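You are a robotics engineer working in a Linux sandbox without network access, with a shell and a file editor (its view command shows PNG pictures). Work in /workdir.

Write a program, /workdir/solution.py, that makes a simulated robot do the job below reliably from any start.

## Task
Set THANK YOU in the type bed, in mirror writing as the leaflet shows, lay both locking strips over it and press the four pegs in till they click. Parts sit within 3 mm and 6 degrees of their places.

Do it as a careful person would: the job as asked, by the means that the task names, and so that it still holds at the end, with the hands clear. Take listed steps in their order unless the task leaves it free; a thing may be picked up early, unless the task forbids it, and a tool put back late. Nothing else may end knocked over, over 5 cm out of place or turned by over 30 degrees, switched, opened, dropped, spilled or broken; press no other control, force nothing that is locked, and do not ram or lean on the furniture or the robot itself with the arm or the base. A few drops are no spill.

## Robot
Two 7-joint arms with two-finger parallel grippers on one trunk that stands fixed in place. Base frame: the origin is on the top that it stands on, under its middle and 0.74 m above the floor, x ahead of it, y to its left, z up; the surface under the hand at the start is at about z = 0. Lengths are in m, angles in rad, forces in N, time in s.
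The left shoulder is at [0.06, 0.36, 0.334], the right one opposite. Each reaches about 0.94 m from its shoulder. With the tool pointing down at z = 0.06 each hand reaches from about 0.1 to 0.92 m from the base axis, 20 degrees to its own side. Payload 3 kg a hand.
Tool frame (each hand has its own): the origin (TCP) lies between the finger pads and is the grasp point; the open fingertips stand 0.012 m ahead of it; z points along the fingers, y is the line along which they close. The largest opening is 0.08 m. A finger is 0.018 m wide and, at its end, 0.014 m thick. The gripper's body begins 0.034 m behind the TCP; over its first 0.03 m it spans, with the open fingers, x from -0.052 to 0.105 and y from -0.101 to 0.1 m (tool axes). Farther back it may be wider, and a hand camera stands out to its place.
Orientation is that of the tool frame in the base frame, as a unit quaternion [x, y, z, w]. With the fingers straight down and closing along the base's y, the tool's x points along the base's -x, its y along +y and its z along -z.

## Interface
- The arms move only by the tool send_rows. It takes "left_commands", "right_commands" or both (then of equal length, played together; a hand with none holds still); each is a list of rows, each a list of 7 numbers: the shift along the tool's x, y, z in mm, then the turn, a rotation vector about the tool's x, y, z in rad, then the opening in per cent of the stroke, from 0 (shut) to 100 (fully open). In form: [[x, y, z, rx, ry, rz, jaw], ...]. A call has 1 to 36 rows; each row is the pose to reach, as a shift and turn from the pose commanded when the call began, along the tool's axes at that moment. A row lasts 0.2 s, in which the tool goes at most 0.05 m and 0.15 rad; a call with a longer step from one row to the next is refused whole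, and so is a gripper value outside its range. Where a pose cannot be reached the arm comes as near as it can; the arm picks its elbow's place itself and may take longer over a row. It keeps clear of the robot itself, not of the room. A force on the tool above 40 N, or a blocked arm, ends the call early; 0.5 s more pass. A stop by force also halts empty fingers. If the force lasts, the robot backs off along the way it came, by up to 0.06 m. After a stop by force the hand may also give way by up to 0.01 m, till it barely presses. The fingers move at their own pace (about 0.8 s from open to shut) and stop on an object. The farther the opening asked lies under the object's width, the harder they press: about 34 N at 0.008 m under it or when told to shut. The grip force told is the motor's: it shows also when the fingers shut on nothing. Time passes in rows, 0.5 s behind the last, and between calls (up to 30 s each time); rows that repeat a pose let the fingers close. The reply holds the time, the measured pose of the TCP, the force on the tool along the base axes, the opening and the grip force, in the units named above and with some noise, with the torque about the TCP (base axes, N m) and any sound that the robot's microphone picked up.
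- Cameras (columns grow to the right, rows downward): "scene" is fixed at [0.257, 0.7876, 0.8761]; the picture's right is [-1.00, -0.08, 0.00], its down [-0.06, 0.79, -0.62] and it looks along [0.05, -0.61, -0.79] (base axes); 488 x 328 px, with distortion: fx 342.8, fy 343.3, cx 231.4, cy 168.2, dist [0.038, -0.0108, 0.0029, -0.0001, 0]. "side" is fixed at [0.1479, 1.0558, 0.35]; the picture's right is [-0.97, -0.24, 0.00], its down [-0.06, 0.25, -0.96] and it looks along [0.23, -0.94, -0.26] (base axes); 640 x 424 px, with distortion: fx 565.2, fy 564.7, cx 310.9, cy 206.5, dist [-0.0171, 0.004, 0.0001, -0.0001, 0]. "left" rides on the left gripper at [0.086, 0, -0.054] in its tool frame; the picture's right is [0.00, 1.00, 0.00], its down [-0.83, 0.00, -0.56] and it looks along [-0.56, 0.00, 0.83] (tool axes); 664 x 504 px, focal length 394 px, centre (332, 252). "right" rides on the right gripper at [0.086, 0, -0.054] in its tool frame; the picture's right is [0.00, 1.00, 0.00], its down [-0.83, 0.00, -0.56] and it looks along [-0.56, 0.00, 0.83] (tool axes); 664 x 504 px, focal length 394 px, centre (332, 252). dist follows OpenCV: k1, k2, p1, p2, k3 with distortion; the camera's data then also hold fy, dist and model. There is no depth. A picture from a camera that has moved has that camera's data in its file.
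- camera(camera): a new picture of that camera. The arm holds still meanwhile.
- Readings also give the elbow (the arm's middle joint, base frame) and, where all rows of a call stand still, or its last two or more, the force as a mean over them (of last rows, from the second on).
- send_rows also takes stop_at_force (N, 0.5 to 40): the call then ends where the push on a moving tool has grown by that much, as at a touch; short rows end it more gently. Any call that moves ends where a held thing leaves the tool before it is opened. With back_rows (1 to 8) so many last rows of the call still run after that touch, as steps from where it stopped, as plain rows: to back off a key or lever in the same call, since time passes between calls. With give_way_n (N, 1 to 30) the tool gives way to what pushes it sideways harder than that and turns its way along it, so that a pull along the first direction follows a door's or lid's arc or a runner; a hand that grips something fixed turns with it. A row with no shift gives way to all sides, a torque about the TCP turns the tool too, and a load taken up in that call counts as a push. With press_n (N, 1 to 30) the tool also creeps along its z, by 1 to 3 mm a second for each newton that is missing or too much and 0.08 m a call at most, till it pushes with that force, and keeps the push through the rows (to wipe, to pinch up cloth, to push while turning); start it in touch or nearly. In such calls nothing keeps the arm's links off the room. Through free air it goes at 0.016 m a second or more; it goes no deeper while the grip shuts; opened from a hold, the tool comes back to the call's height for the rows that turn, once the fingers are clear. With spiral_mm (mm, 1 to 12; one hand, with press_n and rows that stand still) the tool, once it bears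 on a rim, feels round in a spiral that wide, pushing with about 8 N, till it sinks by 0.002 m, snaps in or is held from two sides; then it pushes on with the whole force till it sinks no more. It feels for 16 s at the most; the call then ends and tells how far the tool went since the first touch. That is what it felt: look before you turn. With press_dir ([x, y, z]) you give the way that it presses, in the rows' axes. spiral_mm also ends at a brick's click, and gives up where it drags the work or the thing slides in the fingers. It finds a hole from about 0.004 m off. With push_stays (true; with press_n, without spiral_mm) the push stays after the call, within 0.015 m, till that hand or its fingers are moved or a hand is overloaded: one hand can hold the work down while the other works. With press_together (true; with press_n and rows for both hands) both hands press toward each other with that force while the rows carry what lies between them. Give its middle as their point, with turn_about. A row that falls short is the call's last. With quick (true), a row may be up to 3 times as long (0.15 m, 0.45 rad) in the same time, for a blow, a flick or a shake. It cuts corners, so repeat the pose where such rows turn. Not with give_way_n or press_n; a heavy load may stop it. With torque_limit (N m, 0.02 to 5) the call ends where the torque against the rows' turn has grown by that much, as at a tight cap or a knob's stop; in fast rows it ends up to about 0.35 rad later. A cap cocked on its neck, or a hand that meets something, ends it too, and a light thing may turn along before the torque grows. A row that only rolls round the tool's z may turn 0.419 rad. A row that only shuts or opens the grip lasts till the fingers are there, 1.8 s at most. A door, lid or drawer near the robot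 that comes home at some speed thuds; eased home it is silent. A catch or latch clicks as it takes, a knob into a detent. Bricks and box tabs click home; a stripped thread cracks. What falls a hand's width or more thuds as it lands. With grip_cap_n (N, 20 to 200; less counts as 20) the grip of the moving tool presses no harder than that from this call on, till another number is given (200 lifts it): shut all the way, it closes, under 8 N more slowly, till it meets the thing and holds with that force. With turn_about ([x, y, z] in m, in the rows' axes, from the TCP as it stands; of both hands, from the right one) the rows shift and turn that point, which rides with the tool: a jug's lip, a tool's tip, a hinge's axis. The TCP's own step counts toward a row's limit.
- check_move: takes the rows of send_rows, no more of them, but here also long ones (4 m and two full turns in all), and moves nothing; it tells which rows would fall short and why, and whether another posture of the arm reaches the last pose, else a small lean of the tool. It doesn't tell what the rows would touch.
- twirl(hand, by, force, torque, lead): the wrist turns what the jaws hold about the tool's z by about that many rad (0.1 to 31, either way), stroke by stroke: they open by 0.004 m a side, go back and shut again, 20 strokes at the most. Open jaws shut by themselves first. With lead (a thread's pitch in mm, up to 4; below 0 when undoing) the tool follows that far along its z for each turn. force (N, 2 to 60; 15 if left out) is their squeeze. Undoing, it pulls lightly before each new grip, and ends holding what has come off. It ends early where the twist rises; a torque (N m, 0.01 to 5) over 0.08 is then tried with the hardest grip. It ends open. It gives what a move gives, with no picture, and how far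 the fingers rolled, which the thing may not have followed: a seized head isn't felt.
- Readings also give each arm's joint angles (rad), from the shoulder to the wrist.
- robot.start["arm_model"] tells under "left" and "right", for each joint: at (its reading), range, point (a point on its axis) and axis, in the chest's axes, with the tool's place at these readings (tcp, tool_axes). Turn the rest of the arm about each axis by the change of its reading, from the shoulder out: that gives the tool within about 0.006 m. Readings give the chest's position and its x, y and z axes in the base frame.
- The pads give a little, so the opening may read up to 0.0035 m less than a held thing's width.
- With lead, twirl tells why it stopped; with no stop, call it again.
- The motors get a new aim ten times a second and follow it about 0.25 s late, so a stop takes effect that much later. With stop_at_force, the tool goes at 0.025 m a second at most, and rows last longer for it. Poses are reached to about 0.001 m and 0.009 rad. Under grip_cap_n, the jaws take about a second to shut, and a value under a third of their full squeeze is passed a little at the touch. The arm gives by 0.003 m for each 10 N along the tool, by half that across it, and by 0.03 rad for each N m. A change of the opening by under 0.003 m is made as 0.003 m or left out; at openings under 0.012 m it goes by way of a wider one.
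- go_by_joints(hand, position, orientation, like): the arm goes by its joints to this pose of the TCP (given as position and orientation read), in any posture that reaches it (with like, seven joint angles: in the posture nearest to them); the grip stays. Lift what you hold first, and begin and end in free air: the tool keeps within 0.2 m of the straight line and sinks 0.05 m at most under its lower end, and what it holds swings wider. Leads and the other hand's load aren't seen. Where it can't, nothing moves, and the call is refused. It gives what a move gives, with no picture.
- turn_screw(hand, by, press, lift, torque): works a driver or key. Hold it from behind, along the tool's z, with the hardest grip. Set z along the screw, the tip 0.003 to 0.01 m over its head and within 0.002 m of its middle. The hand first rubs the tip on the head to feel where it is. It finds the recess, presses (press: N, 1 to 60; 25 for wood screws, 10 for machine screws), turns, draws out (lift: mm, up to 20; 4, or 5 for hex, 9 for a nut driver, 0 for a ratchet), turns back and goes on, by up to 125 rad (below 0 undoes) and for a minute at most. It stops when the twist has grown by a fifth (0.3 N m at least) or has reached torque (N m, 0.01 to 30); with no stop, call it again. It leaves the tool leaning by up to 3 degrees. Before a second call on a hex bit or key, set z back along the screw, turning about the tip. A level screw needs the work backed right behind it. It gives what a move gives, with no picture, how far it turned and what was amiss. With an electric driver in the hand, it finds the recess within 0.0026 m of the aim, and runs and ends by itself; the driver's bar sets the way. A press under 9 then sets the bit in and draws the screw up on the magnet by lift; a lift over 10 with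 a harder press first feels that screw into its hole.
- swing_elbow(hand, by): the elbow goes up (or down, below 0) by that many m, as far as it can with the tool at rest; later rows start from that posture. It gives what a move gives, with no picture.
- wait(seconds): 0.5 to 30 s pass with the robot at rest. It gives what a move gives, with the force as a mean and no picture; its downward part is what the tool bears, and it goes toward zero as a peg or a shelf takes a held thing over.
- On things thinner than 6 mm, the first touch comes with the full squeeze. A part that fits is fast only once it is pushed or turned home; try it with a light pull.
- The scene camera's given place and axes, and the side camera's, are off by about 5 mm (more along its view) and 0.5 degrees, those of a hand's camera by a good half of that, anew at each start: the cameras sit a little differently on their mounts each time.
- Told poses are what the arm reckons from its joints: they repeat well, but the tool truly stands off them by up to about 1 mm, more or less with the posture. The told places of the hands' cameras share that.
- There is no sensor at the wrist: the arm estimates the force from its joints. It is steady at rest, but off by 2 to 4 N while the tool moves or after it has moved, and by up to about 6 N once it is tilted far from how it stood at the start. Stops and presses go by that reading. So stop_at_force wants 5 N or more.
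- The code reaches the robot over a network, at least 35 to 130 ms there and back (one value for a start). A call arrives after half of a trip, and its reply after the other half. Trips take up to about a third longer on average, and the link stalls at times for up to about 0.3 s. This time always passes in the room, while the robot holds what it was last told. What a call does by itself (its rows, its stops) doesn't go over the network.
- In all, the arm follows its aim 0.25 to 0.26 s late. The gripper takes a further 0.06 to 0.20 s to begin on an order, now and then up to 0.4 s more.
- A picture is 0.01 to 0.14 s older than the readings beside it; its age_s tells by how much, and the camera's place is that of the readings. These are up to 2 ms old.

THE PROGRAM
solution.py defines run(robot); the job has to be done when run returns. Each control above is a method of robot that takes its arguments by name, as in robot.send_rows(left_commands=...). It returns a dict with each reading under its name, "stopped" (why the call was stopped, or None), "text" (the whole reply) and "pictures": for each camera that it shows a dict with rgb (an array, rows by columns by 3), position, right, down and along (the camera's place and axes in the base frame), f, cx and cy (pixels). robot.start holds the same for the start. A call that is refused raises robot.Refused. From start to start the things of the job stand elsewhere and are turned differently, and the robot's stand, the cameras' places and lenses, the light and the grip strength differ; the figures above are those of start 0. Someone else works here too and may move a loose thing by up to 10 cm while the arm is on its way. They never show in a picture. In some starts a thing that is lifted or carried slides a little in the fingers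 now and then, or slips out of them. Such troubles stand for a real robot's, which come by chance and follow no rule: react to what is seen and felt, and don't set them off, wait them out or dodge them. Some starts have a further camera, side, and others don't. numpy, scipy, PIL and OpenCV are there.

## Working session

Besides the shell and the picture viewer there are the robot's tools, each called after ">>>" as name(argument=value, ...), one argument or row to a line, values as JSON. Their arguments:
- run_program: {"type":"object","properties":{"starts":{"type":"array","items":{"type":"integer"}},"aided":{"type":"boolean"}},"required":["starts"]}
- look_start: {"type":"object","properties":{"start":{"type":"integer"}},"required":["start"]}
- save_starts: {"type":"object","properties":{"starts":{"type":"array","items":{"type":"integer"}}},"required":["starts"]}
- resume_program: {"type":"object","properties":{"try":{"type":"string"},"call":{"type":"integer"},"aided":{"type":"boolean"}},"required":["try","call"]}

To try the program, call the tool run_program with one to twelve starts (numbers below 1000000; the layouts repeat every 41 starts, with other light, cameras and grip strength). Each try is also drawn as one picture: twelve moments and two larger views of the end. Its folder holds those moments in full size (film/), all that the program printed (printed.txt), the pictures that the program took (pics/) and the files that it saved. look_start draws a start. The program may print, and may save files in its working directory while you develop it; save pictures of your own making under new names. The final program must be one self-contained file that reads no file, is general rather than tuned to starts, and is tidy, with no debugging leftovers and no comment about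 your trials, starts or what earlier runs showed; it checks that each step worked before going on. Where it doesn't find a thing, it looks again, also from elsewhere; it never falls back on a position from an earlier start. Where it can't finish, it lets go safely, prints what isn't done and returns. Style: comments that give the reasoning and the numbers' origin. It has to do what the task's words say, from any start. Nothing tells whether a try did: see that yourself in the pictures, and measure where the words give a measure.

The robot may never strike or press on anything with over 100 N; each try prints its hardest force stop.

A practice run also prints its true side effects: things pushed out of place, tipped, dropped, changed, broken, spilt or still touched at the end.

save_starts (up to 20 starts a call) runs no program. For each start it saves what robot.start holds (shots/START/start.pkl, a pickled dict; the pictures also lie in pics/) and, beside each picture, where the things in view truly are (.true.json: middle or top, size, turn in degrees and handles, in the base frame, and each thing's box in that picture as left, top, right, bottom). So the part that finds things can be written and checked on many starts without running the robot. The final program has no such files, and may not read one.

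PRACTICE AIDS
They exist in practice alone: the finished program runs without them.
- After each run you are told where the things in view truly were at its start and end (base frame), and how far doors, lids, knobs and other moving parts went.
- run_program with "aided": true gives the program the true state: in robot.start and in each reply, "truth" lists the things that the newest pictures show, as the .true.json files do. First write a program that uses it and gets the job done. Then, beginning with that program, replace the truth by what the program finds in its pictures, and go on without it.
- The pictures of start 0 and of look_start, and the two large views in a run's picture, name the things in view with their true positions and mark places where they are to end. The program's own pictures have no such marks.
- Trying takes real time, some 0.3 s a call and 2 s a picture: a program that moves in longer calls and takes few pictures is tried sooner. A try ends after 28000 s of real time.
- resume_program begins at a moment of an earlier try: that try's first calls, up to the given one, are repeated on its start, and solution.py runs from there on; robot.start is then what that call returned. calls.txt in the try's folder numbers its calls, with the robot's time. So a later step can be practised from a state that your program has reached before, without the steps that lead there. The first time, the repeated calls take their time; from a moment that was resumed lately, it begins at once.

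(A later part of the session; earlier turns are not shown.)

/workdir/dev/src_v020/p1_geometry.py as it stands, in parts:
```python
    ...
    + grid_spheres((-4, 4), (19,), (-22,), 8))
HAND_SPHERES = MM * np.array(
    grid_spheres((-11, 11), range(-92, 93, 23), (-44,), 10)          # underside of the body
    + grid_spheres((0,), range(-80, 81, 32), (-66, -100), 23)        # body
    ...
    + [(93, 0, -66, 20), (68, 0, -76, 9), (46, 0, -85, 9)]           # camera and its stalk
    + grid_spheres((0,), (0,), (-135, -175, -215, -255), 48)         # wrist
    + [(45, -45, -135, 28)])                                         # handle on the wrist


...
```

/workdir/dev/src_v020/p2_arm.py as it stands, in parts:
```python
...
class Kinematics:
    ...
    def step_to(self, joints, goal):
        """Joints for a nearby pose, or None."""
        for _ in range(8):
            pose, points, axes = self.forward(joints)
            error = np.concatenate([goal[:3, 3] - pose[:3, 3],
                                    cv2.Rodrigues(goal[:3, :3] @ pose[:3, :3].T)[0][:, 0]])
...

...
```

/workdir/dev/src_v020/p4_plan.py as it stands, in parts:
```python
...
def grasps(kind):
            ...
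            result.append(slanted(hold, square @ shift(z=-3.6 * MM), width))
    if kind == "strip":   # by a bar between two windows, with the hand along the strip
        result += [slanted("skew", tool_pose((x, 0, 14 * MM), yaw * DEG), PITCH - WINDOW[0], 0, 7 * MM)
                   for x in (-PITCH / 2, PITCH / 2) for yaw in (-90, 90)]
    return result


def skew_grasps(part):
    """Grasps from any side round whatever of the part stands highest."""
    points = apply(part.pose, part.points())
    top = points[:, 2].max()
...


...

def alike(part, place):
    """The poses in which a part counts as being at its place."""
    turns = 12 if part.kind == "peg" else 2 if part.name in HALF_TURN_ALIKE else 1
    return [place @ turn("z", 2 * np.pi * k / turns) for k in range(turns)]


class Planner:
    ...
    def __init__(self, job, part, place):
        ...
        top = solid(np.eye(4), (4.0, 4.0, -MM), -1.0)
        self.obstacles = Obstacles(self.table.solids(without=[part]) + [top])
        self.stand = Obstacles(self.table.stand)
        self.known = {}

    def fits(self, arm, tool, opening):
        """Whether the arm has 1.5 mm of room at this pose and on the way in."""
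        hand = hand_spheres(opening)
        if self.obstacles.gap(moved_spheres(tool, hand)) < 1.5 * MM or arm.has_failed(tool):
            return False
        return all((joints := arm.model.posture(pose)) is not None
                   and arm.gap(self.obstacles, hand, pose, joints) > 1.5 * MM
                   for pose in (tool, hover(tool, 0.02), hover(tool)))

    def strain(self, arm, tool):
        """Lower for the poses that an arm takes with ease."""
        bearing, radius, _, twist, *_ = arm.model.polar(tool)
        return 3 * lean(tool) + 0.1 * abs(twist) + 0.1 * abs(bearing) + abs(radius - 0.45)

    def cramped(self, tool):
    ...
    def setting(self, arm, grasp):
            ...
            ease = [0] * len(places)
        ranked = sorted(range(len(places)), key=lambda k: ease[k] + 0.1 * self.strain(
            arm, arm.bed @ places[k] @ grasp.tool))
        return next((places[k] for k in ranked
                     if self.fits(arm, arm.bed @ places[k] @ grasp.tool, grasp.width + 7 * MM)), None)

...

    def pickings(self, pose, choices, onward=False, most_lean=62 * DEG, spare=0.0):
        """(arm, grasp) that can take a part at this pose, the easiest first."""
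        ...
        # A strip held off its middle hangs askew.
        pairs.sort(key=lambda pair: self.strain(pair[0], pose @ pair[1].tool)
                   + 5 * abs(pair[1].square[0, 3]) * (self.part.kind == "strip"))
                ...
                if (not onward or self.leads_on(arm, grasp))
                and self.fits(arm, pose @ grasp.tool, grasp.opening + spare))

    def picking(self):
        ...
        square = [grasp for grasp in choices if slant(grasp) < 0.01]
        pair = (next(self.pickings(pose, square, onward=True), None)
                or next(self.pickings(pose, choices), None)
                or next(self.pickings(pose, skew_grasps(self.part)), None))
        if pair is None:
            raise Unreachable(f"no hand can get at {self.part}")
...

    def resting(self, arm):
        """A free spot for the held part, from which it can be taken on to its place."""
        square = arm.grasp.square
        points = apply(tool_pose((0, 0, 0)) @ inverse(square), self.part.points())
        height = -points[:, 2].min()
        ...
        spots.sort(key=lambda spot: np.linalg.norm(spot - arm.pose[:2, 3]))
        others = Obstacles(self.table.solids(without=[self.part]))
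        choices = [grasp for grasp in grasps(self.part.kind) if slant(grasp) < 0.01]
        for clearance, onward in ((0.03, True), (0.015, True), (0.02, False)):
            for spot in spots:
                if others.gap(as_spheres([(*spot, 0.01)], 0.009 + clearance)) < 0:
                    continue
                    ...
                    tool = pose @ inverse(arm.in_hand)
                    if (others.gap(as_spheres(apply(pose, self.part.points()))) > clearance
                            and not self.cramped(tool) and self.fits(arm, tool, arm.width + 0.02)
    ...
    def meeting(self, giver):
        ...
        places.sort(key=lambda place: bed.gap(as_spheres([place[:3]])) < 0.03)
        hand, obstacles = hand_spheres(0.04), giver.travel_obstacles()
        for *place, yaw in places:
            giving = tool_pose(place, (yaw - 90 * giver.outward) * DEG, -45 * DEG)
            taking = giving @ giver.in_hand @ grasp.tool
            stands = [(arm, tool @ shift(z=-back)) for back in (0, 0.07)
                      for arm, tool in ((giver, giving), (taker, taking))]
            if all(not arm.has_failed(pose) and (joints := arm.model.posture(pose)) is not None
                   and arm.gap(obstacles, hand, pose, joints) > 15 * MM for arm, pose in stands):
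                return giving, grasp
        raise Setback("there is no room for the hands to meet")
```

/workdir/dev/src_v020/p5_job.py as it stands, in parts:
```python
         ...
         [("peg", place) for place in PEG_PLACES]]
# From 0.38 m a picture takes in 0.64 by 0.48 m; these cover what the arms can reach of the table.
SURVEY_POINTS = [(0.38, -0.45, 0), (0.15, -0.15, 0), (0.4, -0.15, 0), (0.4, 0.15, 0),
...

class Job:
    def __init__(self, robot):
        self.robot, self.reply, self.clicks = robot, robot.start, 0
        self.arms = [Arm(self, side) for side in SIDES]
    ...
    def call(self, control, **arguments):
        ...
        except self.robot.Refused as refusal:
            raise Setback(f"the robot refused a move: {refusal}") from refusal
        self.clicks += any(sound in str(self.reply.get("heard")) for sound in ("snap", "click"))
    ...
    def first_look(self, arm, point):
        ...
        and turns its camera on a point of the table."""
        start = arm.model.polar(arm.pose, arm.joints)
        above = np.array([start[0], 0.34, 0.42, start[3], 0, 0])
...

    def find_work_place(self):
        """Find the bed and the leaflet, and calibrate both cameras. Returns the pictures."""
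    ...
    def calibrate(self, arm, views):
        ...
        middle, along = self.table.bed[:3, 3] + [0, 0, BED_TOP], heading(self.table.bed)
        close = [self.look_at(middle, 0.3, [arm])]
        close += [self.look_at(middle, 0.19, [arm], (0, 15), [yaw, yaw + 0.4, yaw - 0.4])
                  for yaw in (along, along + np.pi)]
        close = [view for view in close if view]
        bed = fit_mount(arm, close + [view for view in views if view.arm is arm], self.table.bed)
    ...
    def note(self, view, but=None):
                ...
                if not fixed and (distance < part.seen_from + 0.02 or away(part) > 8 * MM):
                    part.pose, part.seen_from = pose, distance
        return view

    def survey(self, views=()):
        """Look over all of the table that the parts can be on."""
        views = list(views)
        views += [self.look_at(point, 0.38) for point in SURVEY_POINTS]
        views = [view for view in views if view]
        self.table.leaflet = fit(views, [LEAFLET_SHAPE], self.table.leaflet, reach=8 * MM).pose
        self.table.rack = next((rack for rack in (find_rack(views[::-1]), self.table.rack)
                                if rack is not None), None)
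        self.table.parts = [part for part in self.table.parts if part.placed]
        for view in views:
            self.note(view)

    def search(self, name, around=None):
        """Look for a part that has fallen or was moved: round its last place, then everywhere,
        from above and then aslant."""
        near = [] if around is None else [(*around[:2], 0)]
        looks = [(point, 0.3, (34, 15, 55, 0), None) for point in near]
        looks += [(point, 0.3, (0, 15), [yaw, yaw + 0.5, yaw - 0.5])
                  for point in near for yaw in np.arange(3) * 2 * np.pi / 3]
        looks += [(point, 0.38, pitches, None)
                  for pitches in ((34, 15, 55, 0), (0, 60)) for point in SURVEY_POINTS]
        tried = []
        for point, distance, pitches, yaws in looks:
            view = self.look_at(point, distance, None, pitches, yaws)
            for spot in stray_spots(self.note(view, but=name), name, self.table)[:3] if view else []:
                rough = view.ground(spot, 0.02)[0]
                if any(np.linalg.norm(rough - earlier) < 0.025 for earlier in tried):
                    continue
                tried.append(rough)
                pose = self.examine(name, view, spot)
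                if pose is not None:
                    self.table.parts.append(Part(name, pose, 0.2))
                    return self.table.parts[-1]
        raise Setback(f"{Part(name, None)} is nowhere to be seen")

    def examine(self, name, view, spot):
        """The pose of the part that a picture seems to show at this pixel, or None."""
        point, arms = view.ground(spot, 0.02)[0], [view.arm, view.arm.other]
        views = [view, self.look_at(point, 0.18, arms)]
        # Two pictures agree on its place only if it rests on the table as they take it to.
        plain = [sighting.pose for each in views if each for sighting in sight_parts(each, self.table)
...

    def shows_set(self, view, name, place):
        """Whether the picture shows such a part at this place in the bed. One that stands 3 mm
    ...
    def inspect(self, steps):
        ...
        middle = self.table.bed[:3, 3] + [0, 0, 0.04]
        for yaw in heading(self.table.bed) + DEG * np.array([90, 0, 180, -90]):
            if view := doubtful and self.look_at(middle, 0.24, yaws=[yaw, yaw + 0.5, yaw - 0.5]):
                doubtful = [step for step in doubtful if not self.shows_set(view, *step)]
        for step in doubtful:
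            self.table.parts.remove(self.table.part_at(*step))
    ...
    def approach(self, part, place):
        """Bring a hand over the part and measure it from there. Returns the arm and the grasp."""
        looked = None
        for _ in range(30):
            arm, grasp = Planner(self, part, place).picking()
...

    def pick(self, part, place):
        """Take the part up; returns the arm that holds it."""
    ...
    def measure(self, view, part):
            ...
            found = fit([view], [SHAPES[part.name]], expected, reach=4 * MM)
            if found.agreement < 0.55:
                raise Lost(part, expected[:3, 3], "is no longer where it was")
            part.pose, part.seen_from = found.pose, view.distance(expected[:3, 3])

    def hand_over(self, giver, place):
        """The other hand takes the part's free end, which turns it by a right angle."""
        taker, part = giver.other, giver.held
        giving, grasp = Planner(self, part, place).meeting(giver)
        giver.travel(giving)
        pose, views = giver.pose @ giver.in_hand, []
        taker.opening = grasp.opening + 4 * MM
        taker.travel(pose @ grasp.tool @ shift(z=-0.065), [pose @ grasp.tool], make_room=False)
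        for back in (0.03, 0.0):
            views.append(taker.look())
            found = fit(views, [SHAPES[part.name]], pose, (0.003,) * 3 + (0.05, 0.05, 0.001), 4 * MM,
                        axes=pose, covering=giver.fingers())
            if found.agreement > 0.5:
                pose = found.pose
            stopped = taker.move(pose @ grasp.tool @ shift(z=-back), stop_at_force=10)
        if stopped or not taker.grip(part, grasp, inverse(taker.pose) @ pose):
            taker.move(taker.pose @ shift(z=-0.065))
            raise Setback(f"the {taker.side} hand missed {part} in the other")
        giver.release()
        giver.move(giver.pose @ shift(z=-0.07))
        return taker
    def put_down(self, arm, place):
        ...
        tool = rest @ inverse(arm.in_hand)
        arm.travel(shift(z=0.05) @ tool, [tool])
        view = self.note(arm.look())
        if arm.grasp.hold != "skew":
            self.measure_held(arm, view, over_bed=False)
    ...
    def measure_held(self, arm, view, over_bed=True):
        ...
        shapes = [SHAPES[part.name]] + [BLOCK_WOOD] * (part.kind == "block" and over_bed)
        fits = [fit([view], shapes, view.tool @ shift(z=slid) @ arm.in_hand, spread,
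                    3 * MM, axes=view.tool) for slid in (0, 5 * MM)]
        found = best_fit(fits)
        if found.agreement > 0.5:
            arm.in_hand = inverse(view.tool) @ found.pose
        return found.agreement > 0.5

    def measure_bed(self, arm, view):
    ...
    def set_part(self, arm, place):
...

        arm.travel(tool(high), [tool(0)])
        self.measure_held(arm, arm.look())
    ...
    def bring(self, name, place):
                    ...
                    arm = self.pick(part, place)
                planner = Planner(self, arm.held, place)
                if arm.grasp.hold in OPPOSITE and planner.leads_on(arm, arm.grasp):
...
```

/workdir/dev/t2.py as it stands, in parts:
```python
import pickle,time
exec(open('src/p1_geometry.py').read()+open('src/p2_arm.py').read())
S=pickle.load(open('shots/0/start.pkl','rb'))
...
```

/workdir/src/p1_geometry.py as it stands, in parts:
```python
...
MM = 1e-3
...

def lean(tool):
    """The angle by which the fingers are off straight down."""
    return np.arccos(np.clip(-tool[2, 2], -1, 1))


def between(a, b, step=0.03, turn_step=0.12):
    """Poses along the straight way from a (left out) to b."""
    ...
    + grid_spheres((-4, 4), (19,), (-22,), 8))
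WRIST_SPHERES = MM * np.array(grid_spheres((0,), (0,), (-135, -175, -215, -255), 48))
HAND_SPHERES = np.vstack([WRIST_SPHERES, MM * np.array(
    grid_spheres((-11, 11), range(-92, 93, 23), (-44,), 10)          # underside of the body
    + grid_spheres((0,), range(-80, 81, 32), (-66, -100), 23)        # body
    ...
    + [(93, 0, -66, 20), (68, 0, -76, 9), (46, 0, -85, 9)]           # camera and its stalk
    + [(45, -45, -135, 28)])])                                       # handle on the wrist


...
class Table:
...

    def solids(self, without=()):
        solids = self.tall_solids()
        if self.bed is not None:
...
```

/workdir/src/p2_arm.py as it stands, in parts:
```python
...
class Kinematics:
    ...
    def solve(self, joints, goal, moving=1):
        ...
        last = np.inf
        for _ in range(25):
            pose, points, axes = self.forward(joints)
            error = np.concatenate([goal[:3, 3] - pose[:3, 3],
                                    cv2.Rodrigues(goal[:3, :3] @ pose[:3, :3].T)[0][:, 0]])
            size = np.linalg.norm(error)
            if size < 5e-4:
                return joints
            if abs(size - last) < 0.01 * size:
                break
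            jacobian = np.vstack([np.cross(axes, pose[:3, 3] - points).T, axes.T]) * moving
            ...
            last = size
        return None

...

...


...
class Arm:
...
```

```bash
cd /workdir; python - <<'E'
def sub(p, *pairs):
    s=open(p).read()
    for a,b in pairs:
        assert s.count(a)==1,(p,a,s.count(a))
        s=s.replace(a,b)
    open(p,'w').write(s)
sub('src/p1_geometry.py',
('''WRIST_SPHERES = MM * np.array(grid_spheres((0,), (0,), (-135, -175, -215, -255), 48))
HAND_SPHERES = np.vstack([WRIST_SPHERES, MM * np.array(
''','''HAND_SPHERES = MM * np.array(
'''),
('''    + [(45, -45, -135, 28)])])                                       # handle on the wrist
''','''    + grid_spheres((0,), (0,), (-135, -175, -215, -255), 48)         # wrist
    + [(45, -45, -135, 28)])                                         # handle on the wrist
'''),
('''    def solids(self, without=()):
''','''    def spots(self, middle, half_size):
        """Points of the open table top, 4 cm apart, in a box with the bed's axes."""
        xs, ys = (np.linspace(-half, half, round(half / 0.02) + 1) for half in half_size)
        frame = flat(*middle[:2], heading(self.bed))
        spots = apply(frame, list(itertools.product(xs, ys, [0])))
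        return spots[Obstacles(self.tall_solids()).distances(spots + [0, 0, 0.01]) > 0]

    def solids(self, without=()):
'''))
sub('src/p2_arm.py',
('''    def gap(self, obstacles, joints, hand):
        """Clearance of hand and arm from the obstacles, and of the hand from its own upper arm."""
        spheres = self.spheres(joints, hand)
        return min(obstacles.gap(spheres[4:]), sphere_gap(spheres[13:], spheres[:5]))
''','''    def gap(self, obstacles, joints, hand=None):
        """Clearance of the arm, and the hand if one is given, from the obstacles, and of the hand
        from its own upper arm."""
        spheres = self.spheres(joints, HAND_SPHERES if hand is None else hand)
        return min(obstacles.gap(spheres[4:13] if hand is None else spheres[4:]),
                   sphere_gap(spheres[13:], spheres[:5]))
'''),
('''with the arm 5 mm clear at''','''with the arm 3 mm clear at'''),
('''            if all(end is not None and self.model.gap(obstacles, end, WRIST_SPHERES) > 5 * MM
                   for end in ends):
''','''            if all(end is not None and self.model.gap(obstacles, end) > 3 * MM for end in ends):
'''))
sub('src/p3_vision.py',('(sight_strips, 0.62)','(sight_strips, 0.7)'),
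('''    # True fits agree along over three quarters of the outline, a little less for shiny pegs.''','''    # True fits agree along some three quarters of the outline or more, less for shiny pegs.'''))
sub('src/p4_plan.py',
('''    if kind == "strip":   # by a bar between two windows, with the hand along the strip
        result += [slanted("skew", tool_pose((x, 0, 14 * MM), yaw * DEG), PITCH - WINDOW[0], 0, 7 * MM)
                   for x in (-PITCH / 2, PITCH / 2) for yaw in (-90, 90)]
''',''),
('''    """Grasps from any side round whatever of the part stands highest."""
''','''    """Grasps from any side round whatever of the part stands highest, and for a strip also
    by a bar between two windows, with the hand along the strip."""
    if part.kind == "strip":
        for (x, _), yaw, pitch in itertools.product(pocket_places(part.name)[1:], (-90, 90), PITCHES):
            square = tool_pose((x - PITCH / 2, 0, 14 * MM), yaw * DEG)
            yield slanted("skew", square, PITCH - WINDOW[0], pitch, 7 * MM)
'''),
('''def lean(tool):
    """The angle by which the fingers are off straight down."""
    return np.arccos(np.clip(-tool[2, 2], -1, 1))


''',''),
('''def alike(part, place):
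    """The poses in which a part counts as being at its place."""
    turns = 12 if''','''def alike(part, place):
    """The poses that can't be told from this one."""
    turns = 36 if'''),
('''        self.stand = Obstacles(self.table.stand)
''','''        self.stand, self.room = Obstacles(self.table.stand), job.arms[0].travel_obstacles()
'''),
('''    def fits(self, arm, tool, opening):
        """Whether the arm has 1.5 mm of room at this pose and on the way in."""
        hand = hand_spheres(opening)
        if self.obstacles.gap(moved_spheres(tool, hand)) < 1.5 * MM or arm.has_failed(tool):
            return False
        return all((joints := arm.model.posture(pose)) is not None
                   and arm.gap(self.obstacles, hand, pose, joints) > 1.5 * MM
                   for pose in (tool, hover(tool, 0.02), hover(tool)))

    def strain(self, arm, tool):
        """Lower for the poses that an arm takes with ease."""
        bearing, radius, _, twist, *_ = arm.model.polar(tool)
        return 3 * lean(tool) + 0.1 * abs(twist) + 0.1 * abs(bearing) + abs(radius - 0.45)
''','''    def fits(self, arm, tool, opening, swung=False, room=1.5 * MM):
        """Whether the arm reaches this pose, and the hand has room there and on the way in."""
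        hand = hand_spheres(opening)
        return (all(self.obstacles.gap(moved_spheres(hover(tool, height), hand)) > room
                    for height in (0, 0.02, 0.052))
                and not arm.has_failed(tool)
                and arm.posture(self.room, hover(tool), tool, swung) is not None)
'''),
('''        ranked = sorted(range(len(places)), key=lambda k: ease[k] + 0.1 * self.strain(
            arm, arm.bed @ places[k] @ grasp.tool))
''','''        ranked = sorted(range(len(places)),
                        key=lambda k: ease[k] + 0.1 * arm.strain(arm.bed @ places[k] @ grasp.tool))
'''),
('''most_lean=62 * DEG, spare=0.0):''','''most_lean=62 * DEG, spare=0.0, swung=False):'''),
('''self.strain(pair[0], pose @ pair[1].tool)''','''pair[0].strain(pose @ pair[1].tool)'''),
('''grasp.opening + spare))''','''grasp.opening + spare, swung))'''),
('''        pair = (next(self.pickings(pose, square, onward=True), None)
                or next(self.pickings(pose, choices), None)
                or next(self.pickings(pose, skew_grasps(self.part)), None))
''','''        skew = list(skew_grasps(self.part))
        pair = (next(self.pickings(pose, square, onward=True), None)
                or next(self.pickings(pose, choices), None)
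                or next(self.pickings(pose, skew), None)
                or next(self.pickings(pose, choices + skew, swung=True), None))
'''),
('''        hand, obstacles = hand_spheres(0.04), giver.travel_obstacles()
''','''        hand = hand_spheres(0.04)
'''),
('''            stands = [(arm, tool @ shift(z=-back)) for back in (0, 0.07)
                      for arm, tool in ((giver, giving), (taker, taking))]
            if all(not arm.has_failed(pose) and (joints := arm.model.posture(pose)) is not None
                   and arm.gap(obstacles, hand, pose, joints) > 15 * MM for arm, pose in stands):
                return giving, grasp
''','''            # The giver backs off afterwards, the taker comes up from behind.
            back = shift(z=-0.07)
            moves = [(giver, giving, giving @ back), (taker, taking @ back, taking)]
            if all(not arm.has_failed(first) and not arm.has_failed(last)
                   and min(self.room.gap(moved_spheres(pose, hand)) for pose in (first, last)) > 15 * MM
                   and arm.posture(self.room, first, last) is not None for arm, first, last in moves):
                return giving, grasp
'''))

s=open('src/p5_job.py').read()
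def between(a,b,new):
    global s
    i=s.index(a); j=s.index(b,i); s=s[:i]+new+s[j:]
between('# From 0.38 m a picture takes in','\n\nclass Job:','''# The tool's pose in a frame at the camera that looks along its -z. The aim lies a little above the
# picture's middle, away from the fingers, which are then 27 degrees off it toward -x.
AIMING = (turn("z", -np.pi / 2) @ turn("x", np.pi) @ inverse(CAMERA_IN_TOOL @ turn("x", 0.12)))
ALL_ROUND = np.arange(8) * np.pi / 4


def about(bearing):
    return [bearing, bearing + 0.45, bearing - 0.45]
''')
s=s.replace('raise Setback(f"the robot refused a move: {refusal}") from refusal','raise Refusal(f"the robot refused a move: {refusal}") from refusal')
between('        start = arm.model.polar(arm.pose, arm.joints)','    def find_work_place','''        bearing, _, twist = arm.model.polar(arm.pose)
        above = arm.model.from_polar(bearing, 0.34, 0.42, twist)
        x, y = point - above[:2, 3]
        slant = np.arctan2(np.hypot(x, y) + 0.07, 0.5)   # the camera is 0.07 back and 0.5 up
        for pose in (above, tool_pose(above[:3, 3], np.arctan2(y, x), LOOK_DOWN - slant - 0.1)):
            for joints in arm.model.postures(pose):
                arm.swing(joints)
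        return arm.look()

    def look_at(self, point, distance, tilts=(0, 20, 35, 50), bearings=ALL_ROUND, arms=None):
        """A picture with this point near its middle, or None. The line from the point to the
        camera is off the vertical by the first of the tilts (degrees) that gives a free view,
        toward any of the bearings."""
        tall, obstacles = Obstacles(self.table.tall_solids()), self.arms[0].travel_obstacles()
        for tilt in tilts:
            eyes = [shift(*point) @ turn("z", bearing) @ turn("y", tilt * DEG) @ shift(z=distance)
                    for bearing in (bearings if tilt else bearings[:1])]
            choices = [(arm, eye @ turn("z", spin) @ AIMING, np.linspace(point, eye[:3, 3], 12))
                       for eye in eyes if tall.let_see(eye[:3, 3], np.add(point, (0, 0, 0.01)))
                       for spin in ALL_ROUND for arm in arms or self.arms]
            for arm, tool, sight in sorted(choices, key=lambda each: each[0].strain(each[1])):
                if (obstacles.gap(moved_spheres(tool, arm.hand())) > 0.015
                        and not arm.has_failed(tool) and arm.posture(obstacles, tool) is not None):
                    with suppress(Setback):
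                        arm.travel(tool, keep_free=as_spheres(sight, 0.05))
                        return arm.look()
        return None

    def scan(self, spots, distance, *side):
        """Pictures that between them show all of these spots that can be seen. Each is aimed at
        the thickest crowd of spots that are left."""
        while len(spots):
            gaps = cdist(spots, spots)
            aim = (gaps < 0.45 * distance).sum(1).argmax()
            done = gaps[aim] < 0.06
            if view := self.look_at(spots[aim], distance, *side):
                done |= view.shows(spots, self.table)
                yield view
            spots = spots[~done]

''')
s=s.replace('''        close = [self.look_at(middle, 0.3, [arm])]
        close += [self.look_at(middle, 0.19, [arm], (0, 15), [yaw, yaw + 0.4, yaw - 0.4])
                  for yaw in (along, along + np.pi)]
''','''        close = [self.look_at(middle, 0.3, arms=[arm])]
        close += [self.look_at(middle, 0.19, (27, 12), about(end), [arm]) for end in (along, along + np.pi)]
''')
s=s.replace('''                    part.pose, part.seen_from = pose, distance
        return view
''','''                    part.pose = min(alike(part, pose), key=lambda each: apart(each, part.pose)[1])
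                    part.seen_from = distance
        return view
''')
between('    def survey(self','    def shows_set','''    def survey(self, views=()):
        """Look over all of the table that the parts are laid out on."""
        table, views = self.table, list(views)
        spots = table.spots(apply(table.bed, (0, 0.04, 0)), (0.48, 0.3))
        for view in views:
            spots = spots[~view.shows(spots, table)]
        views += self.scan(spots, 0.36)
        table.leaflet = fit(views, [LEAFLET_SHAPE], table.leaflet, reach=8 * MM).pose
        table.rack = next((rack for rack in (find_rack(views[::-1]), table.rack)
                           if rack is not None), None)
        table.parts = [part for part in table.parts if part.placed]
        for view in views:
            self.note(view)

    def search(self, name, around=None):
        """Look for a part that has fallen or was moved, round its last place or else everywhere.
        A toppled block shows its letter to one side only, so the look from above is followed by
        slanting ones. Returns the part or None."""
        if around is None:
            spots, distance = self.table.spots(self.table.bed[:3, 3], (0.64, 0.4)), 0.36
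        else:
            spots, distance = self.table.spots(around, (0.1, 0.1)), 0.3
        sides = [()] + [((35, 20), about(bearing)) for bearing in (0, 2.1, -2.1)]
        tried = []
        for view in (view for side in sides for view in self.scan(spots, distance, *side)):
            for spot in stray_spots(self.note(view, but=name), name, self.table)[:3]:
                rough = view.ground(spot, 0.02)[0]
                if any(np.linalg.norm(rough - earlier) < 0.025 for earlier in tried):
                    continue
                tried.append(rough)
                pose = self.examine(name, view, spot)
                if pose is not None:
                    self.table.parts.append(Part(name, pose, 0.2))
                    return self.table.parts[-1]
        return None

    def examine(self, name, view, spot):
        """The pose of the part that a picture seems to show at this pixel, or None."""
        point, views, plain = view.ground(spot, 0.02)[0], [], []
        sides = [()] + [((42, 28), about(bearing)) for bearing in ALL_ROUND[1::2]]
        closer = (self.look_at(point, 0.2, *side) for side in sides)
        for each in filter(None, itertools.chain([view], closer)):
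            views.append(each)
            ray = (each.pose[:3, 3] - point) / each.distance(point)
            for seen in sight_parts(each, self.table):
                if seen.name == name and np.linalg.norm(seen.pose[:3, 3] - point) < 0.04:
                    # Two looks 20 degrees apart agree on its place only if it is on the table.
                    if any(ray @ other < 0.94 and apart(pose, seen.pose)[0] < 4 * MM
                           for other, pose in plain):
                        return seen.pose
                    plain.append((ray, seen.pose))
        found = search_pose(views, name, spot, self.table)
        return found.pose if found.agreement > 0.55 and found.seen > 20 else None

''')
between('        for yaw in heading(self.table.bed) + DEG * np.array([90, 0, 180, -90]):','        for step in doubtful:','''        for side in [()] + [((20,), about(bearing)) for bearing in ALL_ROUND[::2]]:
            if view := doubtful and self.look_at(middle, 0.26, *side):
                doubtful = [step for step in doubtful if not self.shows_set(view, *step)]
''')
between('        looked = None\n','    def pick(self','''        for _ in range(25):
            arm, grasp = Planner(self, part, place).picking()
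            planned = part.pose @ grasp.tool
            try:
                arm.travel(hover(planned), planned)
            except Setback:
                continue
            arm.set_jaw(grasp.opening)
            self.measure(arm.look(), part)
            tool = part.pose @ grasp.tool
            distance, angle = apart(planned, tool)
            if distance < 0.01 and angle < 0.25:
                if (Planner(self, part, place).fits(arm, tool, grasp.opening, True, 0.5 * MM)
                        and arm.allows([hover(tool), tool])):
                    return arm, grasp
                arm.failed.append(tool)
        raise Unreachable(f"no hand gets to {part}")

''')
s=s.replace('''            if found.agreement < 0.55:
                raise Lost(part, expected''','''            if found.agreement < 0.5:
                raise Lost(part, expected''')
between('    def hand_over(self','        giver.release()','''    def hand_over(self, giver, place):
        """The other hand takes the part's free end, which turns it by a right angle.
        Returns the arm that holds it afterwards."""
        taker, part = giver.other, giver.held
        giving, grasp = Planner(self, part, place).meeting(giver)
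        giver.travel(giving)
        pose, views = giver.pose @ giver.in_hand, []
        taker.travel(pose @ grasp.tool @ shift(z=-0.065), pose @ grasp.tool, make_room=False)
        taker.set_jaw(grasp.opening + 4 * MM)
        shape = PEG_HEAD if part.kind == "peg" else SHAPES[part.name]
        for back in (0.03, 0.0):
            views.append(taker.look())
            found = fit(views, [shape], pose, (0.003,) * 3 + (0.05, 0.05, 0.001), 4 * MM, axes=pose)
            if found.agreement > 0.5:
                pose = found.pose
            stopped = taker.move(pose @ grasp.tool @ shift(z=-back), stop_at_force=10)
        if stopped or not taker.grip(part, grasp, inverse(taker.pose) @ pose):
            taker.move(taker.pose @ shift(z=-0.065))   # it has swivelled in the giver's pads
            return giver
''')
s=s.replace('''        arm.travel(shift(z=0.05) @ tool, [tool])
        view = self.note(arm.look())
''','''        arm.travel(shift(z=0.052) @ tool, tool)
        view = self.note(arm.look())
        if Planner(self, part, place).clearance(rest) < 8 * MM:
            raise Setback(f"the spot for {part} is not free after all")
''')
s=s.replace('arm.travel(tool(high), [tool(0)])','arm.travel(tool(high), tool(0))')
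s=s.replace('''        fits = [fit([view], shapes, view.tool @ shift(z=slid) @ arm.in_hand, spread,
                    3 * MM, axes=view.tool) for slid in (0, 5 * MM)]
        found = best_fit(fits)
        if found.agreement > 0.5:
            arm.in_hand = inverse(view.tool) @ found.pose
        return found.agreement > 0.5
''','''        near = [np.eye(4), shift(z=5 * MM)]
        far = [shift(x) for x in (-6 * MM, 6 * MM)] + [turn("y", a) for a in (-0.5, -0.25, 0.25, 0.5)]
        for slides, least in ((near, 0.5), (far, 0.65)):
            found = best_fit(fit([view], shapes, view.tool @ slid @ arm.in_hand, spread, 3 * MM,
                                 axes=view.tool) for slid in slides)
            if found.agreement > least:
                arm.in_hand = inverse(view.tool) @ found.pose
                return
''')
between('        for _ in range(8):\n            try:\n                arm = next','                planner = Planner(self, arm.held','''        for _ in range(12):
            try:
                arm = next((arm for arm in self.arms if arm.held), None)
                if arm is None:
                    if lost_at is not None:
                        part, lost_at = self.search(name, lost_at), None
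                    loose = [each for each in table.parts if each.name == name and not each.placed]
                    if part not in loose:
                        part = (min(loose, key=lambda each: (each.troubles, each.seen_from))
                                if loose else self.search(name))
                    if part is None:
                        reason = "it is nowhere to be seen"
                        break
                    arm = self.pick(part, place)
''')
open('src/p5_job.py','w').write(s)
sub('src/p3_vision.py',('''BLOCK_WOOD = Shape(''','''PEG_HEAD = Shape("brass", SHAPES["peg"].pieces[:1])
BLOCK_WOOD = Shape('''))
sub('src/p4_plan.py',
('''    def resting(self, arm):''','''    def clearance(self, pose):
        """How far the part would be from all other things at this pose."""
        return self.others.distances(apply(pose, self.points)).min()

    def resting(self, arm):'''),
('''        self.obstacles = Obstacles(self.table.solids(without=[part]) + [top])
''','''        self.others, self.points = Obstacles(self.table.solids(without=[part])), part.points()
        self.obstacles = Obstacles(self.table.solids(without=[part]) + [top])
'''),
('''inverse(square), self.part.points())''','''inverse(square), self.points)'''),
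('''        others = Obstacles(self.table.solids(without=[self.part]))
        choices''','''        choices'''),
('''if others.gap(as_spheres([(*spot''','''if self.others.gap(as_spheres([(*spot'''),
('''(others.gap(as_spheres(apply(pose, self.part.points()))) > clearance''','''(self.clearance(pose) > clearance'''))
E
cat > /tmp/a.py <<'E'
exec(open('dev/lib.py').read())
t=shift(0.4,0,0)@turn('y',27.4*DEG)@shift(z=0.2)@AIMING
print(t, lean(t)/DEG); c=t@CAMERA_IN_TOOL; print(apply(inverse(c),[0.4,0,0]))
E
python /tmp/a.py
```

```text
[[ 1.     0.     0.     0.406]
 [ 0.    -1.     0.    -0.   ]
 [ 0.    -0.    -1.     0.124]
 [ 0.     0.     0.     1.   ]] 0.0
[-0.    -0.024  0.199]
```

```bash
cd /workdir; ls; ls src dev; wc -l src/*; cat dev/build.py
```

```text
dev
pics
runs
shots
solution.py
src
start0
summ.py
dev:
ba.py
ba2.py
base0.py
beds.pkl
beds.py
build.py
cal7.npy
elb.py
feas.py
lg.sh
lib.py
m1.py
m2.py
mont.py
plot.py
pr.py
pr2.py
resume.py
src_v020
sum.py
t1.py
t2.py
t3.py
t4.py
t5.py
t6.py
t7.py
t8.py
t9.py
tail_collect.py
tail_log.py
tail_probe.py
tail_save.py
tail_x.py
truth.py
util.py

src:
p1_geometry.py
p2_arm.py
p3_vision.py
p4_plan.py
p5_job.py
   368 src/p1_geometry.py
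   411 src/p2_arm.py
   609 src/p3_vision.py
   210 src/p4_plan.py
   470 src/p5_job.py
  2068 total
import sys,glob
# build.py [tail ...]
src=''.join(open(f).read() for f in sorted(glob.glob('/workdir/src/p*.py')))
for t in sys.argv[1:]: src+='\n\n'+open(t).read()
open('/workdir/solution.py','w').write(src)
```

```bash
cd /workdir; cat src/p1_geometry.py
```

```text
"""Set THANK YOU in the type bed, lay both locking strips over it and peg them down.

Outline:
  1. The hand cameras look over the table and find the bed, the leaflet and the parts.
     Each camera's mount is then calibrated on the bed's pockets.
  2. The blocks, the strips and the pegs go in, in the leaflet's order. Every part is
     measured just before it is gripped, again in the fingers together with its place, and
     once more after it is let go.
  3. A part that no arm can take straight to its place is first put down in a free spot.
  4. The pegs lie on their sides: one hand holds the shank and the other takes the head.

Lengths are in m unless multiplied by MM. Sizes of the parts, the hand and the stand were
measured in calibrated hand-camera pictures, to about 0.2 mm for the parts and 3 mm for the rest.
"""
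import itertools
from collections import namedtuple
from contextlib import suppress
from functools import cache, cached_property

import cv2
import numpy as np
from scipy.ndimage import gaussian_filter1d
from scipy.optimize import least_squares
from scipy.sparse.csgraph import dijkstra
from scipy.spatial.distance import cdist
from scipy.spatial.transform import Rotation

MM = 1e-3
DEG = np.pi / 180
SIDES = ("left", "right")


class Setback(Exception):
    """A step did not work out. The job looks at the table again and tries anew."""


class Refusal(Setback):
    """The robot did not take a command."""


class Unreachable(Setback):
    """No hand can take a part where it lies."""


class Lost(Setback):
    """A part is not where it should be; it was last known to be at `place`."""

    def __init__(self, part, place, reason):
        super().__init__(f"{part} {reason}")
        self.part, self.place = part, place


# ---------------------------------------------------------------- poses (4 x 4 matrices)

def shift(x=0.0, y=0.0, z=0.0):
    pose = np.eye(4)
    pose[:3, 3] = x, y, z
    return pose


def turn(axis, angle):
    i, j = {"x": (1, 2), "y": (2, 0), "z": (0, 1)}[axis]
    pose = np.eye(4)
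    pose[i, i] = pose[j, j] = np.cos(angle)
    pose[j, i], pose[i, j] = np.sin(angle), -np.sin(angle)
    return pose


def from_twist(twist):
    """Pose from a shift and a rotation vector."""
    pose = shift(*twist[:3])
    pose[:3, :3] = cv2.Rodrigues(np.array(twist[3:6], float))[0]
    return pose


def to_twist(pose):
    return np.r_[pose[:3, 3], Rotation.from_matrix(pose[:3, :3]).as_rotvec()]


def inverse(pose):
    result = np.eye(4)
    result[:3, :3] = pose[:3, :3].T
    result[:3, 3] = -pose[:3, :3].T @ pose[:3, 3]
    return result


def apply(pose, points):
    return np.asarray(points, float) @ pose[:3, :3].T + pose[:3, 3]


def apart(a, b):
    """Distance and angle between two poses."""
    twist = to_twist(inverse(a) @ b)
    return np.linalg.norm(twist[:3]), np.linalg.norm(twist[3:])


def wrap(angle):
    return (angle + np.pi) % (2 * np.pi) - np.pi


def flat(x, y, yaw=0.0, z=0.0):
    return shift(x, y, z) @ turn("z", yaw)


def heading(pose):
    return np.arctan2(pose[1, 0], pose[0, 0])


def tool_pose(position, yaw=0.0, pitch=0.0):
    """Fingers down. At yaw 0 the camera is on the robot's side; a positive pitch raises it."""
    return shift(*position) @ turn("z", yaw) @ turn("y", pitch) @ np.diag([-1.0, 1.0, -1.0, 1.0])


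def lean(tool):
    """The angle by which the fingers are off straight down."""
    return np.arccos(np.clip(-tool[2, 2], -1, 1))


def between(a, b, step=0.03, turn_step=0.12):
    """Poses along the straight way from a (left out) to b."""
    twist = to_twist(inverse(a) @ b)
    count = max(np.linalg.norm(twist[:3]) / step, np.linalg.norm(twist[3:]) / turn_step, 1)
    count = int(np.ceil(count))
    return [a @ from_twist(twist * k / count) for k in range(1, count + 1)]


# ---------------------------------------------------------------- the things of the job
# Bed frame: origin on the table under its middle, x along the rows to the reader's right,
# y toward the long row. Blocks and strips: origin in the middle of the underside, a block's
# y is its letter's "up". Pegs: origin under the head, z toward the head's top.

BED_SIZE = (220 * MM, 124 * MM)
BED_TOP = 22 * MM
POCKET_SIZE = (25 * MM, 29 * MM)
POCKET_DEPTH = 10 * MM
PITCH = 30 * MM
ROW_Y = {"long": 29 * MM, "short": -29 * MM}
SOCKET_TOP = BED_TOP + 4 * MM
SOCKET_RADII = (4.6 * MM, 9.85 * MM)
# The leaflet's view from above, left to right: both words run backwards.
ROW_TEXT = {"long": "KNAHT", "short": "UOY"}
HOLE_X = {"long": 90 * MM, "short": 60 * MM}

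FOOT = (24 * MM, 28 * MM, 14 * MM)
BODY = (20 * MM, 24 * MM, 35 * MM)
BLOCK_TOP = 38 * MM
LETTER_TOP = BED_TOP - POCKET_DEPTH + BLOCK_TOP
STRIP_LENGTH = {"long": 204 * MM, "short": 144 * MM}
STRIP_WIDTH, STRIP_THICK = 38 * MM, 8 * MM
WINDOW = (21.5 * MM, 25.5 * MM)
HEAD_RADIUS, SHANK_RADIUS, PEG_HALF = 9 * MM, 4 * MM, 12 * MM
RACK_SIZE = (170 * MM, 30 * MM, 20 * MM)
LEAFLET_WIDTH, LEAFLET_HEIGHT, LEAFLET_LEAN = 0.42, 0.265, 28 * DEG


def pocket_places(row):
    count = len(ROW_TEXT[row])
    return [((k - (count - 1) / 2) * PITCH, ROW_Y[row]) for k in range(count)]


LETTER_PLACE = {letter: shift(x, y, BED_TOP - POCKET_DEPTH) for row in ROW_TEXT
                for letter, (x, y) in zip(ROW_TEXT[row], pocket_places(row))}
STRIP_PLACE = {row: shift(0, y, SOCKET_TOP) for row, y in ROW_Y.items()}
PEG_PLACES = [STRIP_PLACE[row] @ shift(end * HOLE_X[row], 0, STRIP_THICK)
              for row in ROW_Y for end in (-1, 1)]

# A solid is a box with the given half sizes, grown all round by `pad`.
Solid = namedtuple("Solid", "pose half pad")


def solid(pose, size, low=0.0, pad=0.0):
    """A box that stands on the frame's plane z = low and ends at z = size[2]."""
    half = np.array([size[0], size[1], size[2] - low]) / 2
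    return Solid(pose @ shift(z=low + half[2]), half, pad)


def slab(size, heights, x=0.0, y=0.0):
    """The corners of a box."""
    return np.array([(x + i * size[0] / 2, y + j * size[1] / 2, z)
                     for i in (-1, 1) for j in (-1, 1) for z in heights])


def disc(radius, heights, x=0.0, y=0.0, corners=32):
    """Points on the rims of a cylinder."""
    return np.array([(x + radius * np.cos(a), y + radius * np.sin(a), z)
                     for a in np.arange(corners) * 2 * np.pi / corners for z in heights])


class Part:
    """A loose thing: a letter block (named by its letter), a strip ("long", "short") or a peg."""

    def __init__(self, name, pose, seen_from=np.inf):
        self.name = name
        self.kind = "peg" if name == "peg" else "strip" if name in ROW_Y else "block"
        self.pose = pose
        self.seen_from = seen_from   # the camera's distance when the pose was taken
        self.placed = False
        self.troubles = 0            # how often no hand got at it

    def __str__(self):
        return {"peg": "a peg", "strip": f"the {self.name} strip"}.get(self.kind, f"block {self.name}")

    def on_table(self):
        """Whether it rests on the table in one of the ways that a single picture can tell."""
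        upright, height = self.pose[2, 2:]
        if self.kind != "peg":
            return upright > 0.997 and abs(height) < 3 * MM
        if abs(upright) > 0.997:
            return abs(height - PEG_HALF) < 3 * MM
        return abs(upright) < 0.08 and abs(height - HEAD_RADIUS) < 3 * MM

    def solids(self, pose=None, pad=0.0):
        pose = self.pose if pose is None else pose
        if self.kind == "block":
            return [solid(pose, FOOT, pad=pad), solid(pose, (*BODY[:2], BLOCK_TOP), pad=pad)]
        if self.kind == "strip":
            return [solid(pose, (STRIP_LENGTH[self.name], STRIP_WIDTH, STRIP_THICK), pad=pad)]
        return [solid(pose, (2 * HEAD_RADIUS, 2 * HEAD_RADIUS, PEG_HALF), pad=pad),
                solid(pose, (2 * SHANK_RADIUS, 2 * SHANK_RADIUS, 0), -PEG_HALF, pad)]

    def points(self):
        """Points along the part's edges, in its own frame, to test it against other things."""
        if self.kind == "peg":
            return np.vstack([disc(HEAD_RADIUS, (0, PEG_HALF), corners=8),
                              disc(SHANK_RADIUS, [-PEG_HALF], corners=8)])
        points = []
        for box in self.solids(np.eye(4)):
            steps = [np.linspace(-h, h, int(h / (12 * MM)) + 2) for h in box.half]
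            points += list(apply(box.pose, list(itertools.product(*steps))))
        return np.array(points)


# ---------------------------------------------------------------- the hand and the stand

FINGER_TIP = 12 * MM
CAMERA_IN_TOOL = np.array([[0, -0.8263, -0.5633, 0.086], [1, 0, 0, 0],
                           [0, -0.5633, 0.8263, -0.054], [0, 0, 0, 1]])
LOOK_DOWN = np.arctan2(0.5633, 0.8263)  # the pitch at which the camera looks straight down


def grid_spheres(xs, ys, zs, radius):
    return [(x, y, z, radius) for x in xs for y in ys for z in zs]


# Spheres (x, y, z, radius; mm, tool axes) that fill the hand. A finger's y counts from its pad.
FINGER_SPHERES = MM * np.array(
    grid_spheres((-6, 0, 6), (3, 11.5), (9, -2), 3) + grid_spheres((-4, 4), (13,), (-11,), 6)
    + grid_spheres((-4, 4), (19,), (-22,), 8))
HAND_SPHERES = MM * np.array(
    grid_spheres((-11, 11), range(-92, 93, 23), (-44,), 10)          # underside of the body
    + grid_spheres((0,), range(-80, 81, 32), (-66, -100), 23)        # body
    + grid_spheres((-47,), (-14, 0, 14), (-50, -78), 6)              # box on the back
    + [(93, 0, -66, 20), (68, 0, -76, 9), (46, 0, -85, 9)]           # camera and its stalk
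    + grid_spheres((0,), (0,), (-135, -175, -215, -255), 48)         # wrist
    + [(45, -45, -135, 28)])                                         # handle on the wrist


def hand_spheres(opening):
    finger = FINGER_SPHERES + [0, opening / 2, 0, 0]
    return np.vstack([finger, finger * [1, -1, 1, 1], HAND_SPHERES])


def stand_solids(shoulders):
    """The mast at the origin (foot, bracket, slanting pole) and the two arms' pedestals.
    The robot will not let a hand within 0.1 m of a pedestal's axis."""
    pad = 5 * MM
    solids = [Solid(shift(z=0.01), np.array([0.01, 0.01, 0.035]), 0.04 + pad),
              solid(shift(-0.015), (0.17, 0.054, 0.109), 0.087, pad),
              Solid(shift(z=0.1) @ turn("y", -0.23) @ shift(z=0.4), np.array([0, 0, 0.4]), 0.025)]
    for x, y, z in shoulders:
        solids += [Solid(shift(x, y, z / 2), np.array([0, 0, z / 2]), 0.097 + pad),
                   Solid(shift(x, y, z), np.zeros(3), 0.105 + pad),
                   solid(shift(x - 0.07, y), (0.17, 0.19, 0.02), pad=pad),
                   solid(shift(x - 0.07, y), (0.15, 0.14, 0.09), pad=pad)]
    return solids


def leaflet_solids(leaflet):
    """The leaning board and the wall. The frame lies under the middle of the board's front
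    edge, with y toward the wall, which is 0.21 m behind that edge and bears a pin board
    and, from 0.85 m up, a shelf."""
    length = LEAFLET_HEIGHT / np.cos(LEAFLET_LEAN)
    board = leaflet @ turn("x", -LEAFLET_LEAN) @ shift(y=0.005)
    return [solid(board, (LEAFLET_WIDTH, 0.01, length), pad=7 * MM),
            solid(leaflet @ shift(y=0.13), (LEAFLET_WIDTH, 0.1, 0.14), pad=7 * MM),
            solid(leaflet @ shift(y=0.1), (LEAFLET_WIDTH, 0.2, 0.004), pad=3 * MM),
            solid(leaflet @ shift(y=0.68), (4.0, 1.0, 2.0), -1.0),
            solid(leaflet @ shift(y=0.45), (4.0, 1.0, 2.0), 0.84)]


class Obstacles:
    """Solids and spheres, stacked for quick distance tests."""

    def __init__(self, solids, spheres=None):
        frames = np.array([inverse(s.pose) for s in solids])
        self.axes = frames[:, :3, :3].transpose(0, 2, 1)
        self.offsets = frames[:, None, :3, 3]
        self.halves = np.array([s.half for s in solids])[:, None]
        self.pads = np.array([s.pad for s in solids])[:, None]
        self.spheres = spheres

    def distances(self, points):
        """From each point to the nearest obstacle; negative inside one."""
        beyond = np.abs(points @ self.axes + self.offsets) - self.halves
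        outside = np.sqrt((np.maximum(beyond, 0) ** 2).sum(2)) + np.minimum(beyond.max(2), 0)
        nearest = (outside - self.pads).min(0)
        if self.spheres is None:
            return nearest
        return np.minimum(nearest, (cdist(points, self.spheres[:, :3]) - self.spheres[:, 3]).min(1))

    def gap(self, spheres):
        return (self.distances(spheres[:, :3]) - spheres[:, 3]).min()

    def let_see(self, eye, points):
        """Which of the points have a free line of sight. The obstacles are drawn 7 mm too large."""
        lines = np.linspace(np.atleast_2d(points), eye, 60)[2:]
        return (self.distances(lines.reshape(-1, 3)).reshape(len(lines), -1) > -7 * MM).all(0)


def sphere_gap(a, b):
    return (cdist(a[:, :3], b[:, :3]) - a[:, 3:] - b[:, 3]).min()


def moved_spheres(pose, spheres):
    return np.c_[apply(pose, spheres[:, :3]), spheres[:, 3]]


def as_spheres(points, radius=0.0):
    return np.c_[points, np.full(len(points), radius)]


class Table:
    """What is known of the work place."""

    def __init__(self, stand):
        self.stand = stand
        self.bed = self.leaflet = self.rack = None
        self.parts = []

    def part_at(self, name, place):
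        """The part that has been set at this place of the bed, if any."""
        return next((part for part in self.parts if part.placed and part.name == name
                     and apart(part.pose, self.bed @ place)[0] < 0.01), None)

    def tall_solids(self):
        return self.stand + ([] if self.leaflet is None else leaflet_solids(self.leaflet))

    def spots(self, middle, half_size):
        """Points of the open table top, 4 cm apart, in a box with the bed's axes."""
        xs, ys = (np.linspace(-half, half, round(half / 0.02) + 1) for half in half_size)
        frame = flat(*middle[:2], heading(self.bed))
        spots = apply(frame, list(itertools.product(xs, ys, [0])))
        return spots[Obstacles(self.tall_solids()).distances(spots + [0, 0, 0.01]) > 0]

    def solids(self, without=()):
        solids = self.tall_solids()
        if self.bed is not None:
            solids.append(solid(self.bed, (*BED_SIZE, BED_TOP)))
            solids += [solid(self.bed @ shift(*place[:2, 3]), (0.02, 0.02, SOCKET_TOP))
                       for place in PEG_PLACES]
            # Ink tins and a carton are kept along the wall, on both sides of the leaflet.
            solids += [solid(self.bed @ shift(x, 0.45), (0.6, 0.3, 0.08)) for x in (-0.75, 0.75)]
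        if self.rack is not None:
            solids.append(solid(self.rack, RACK_SIZE, pad=MM))
        for part in self.parts:
            if part not in without:
                solids += part.solids()
        return solids
```

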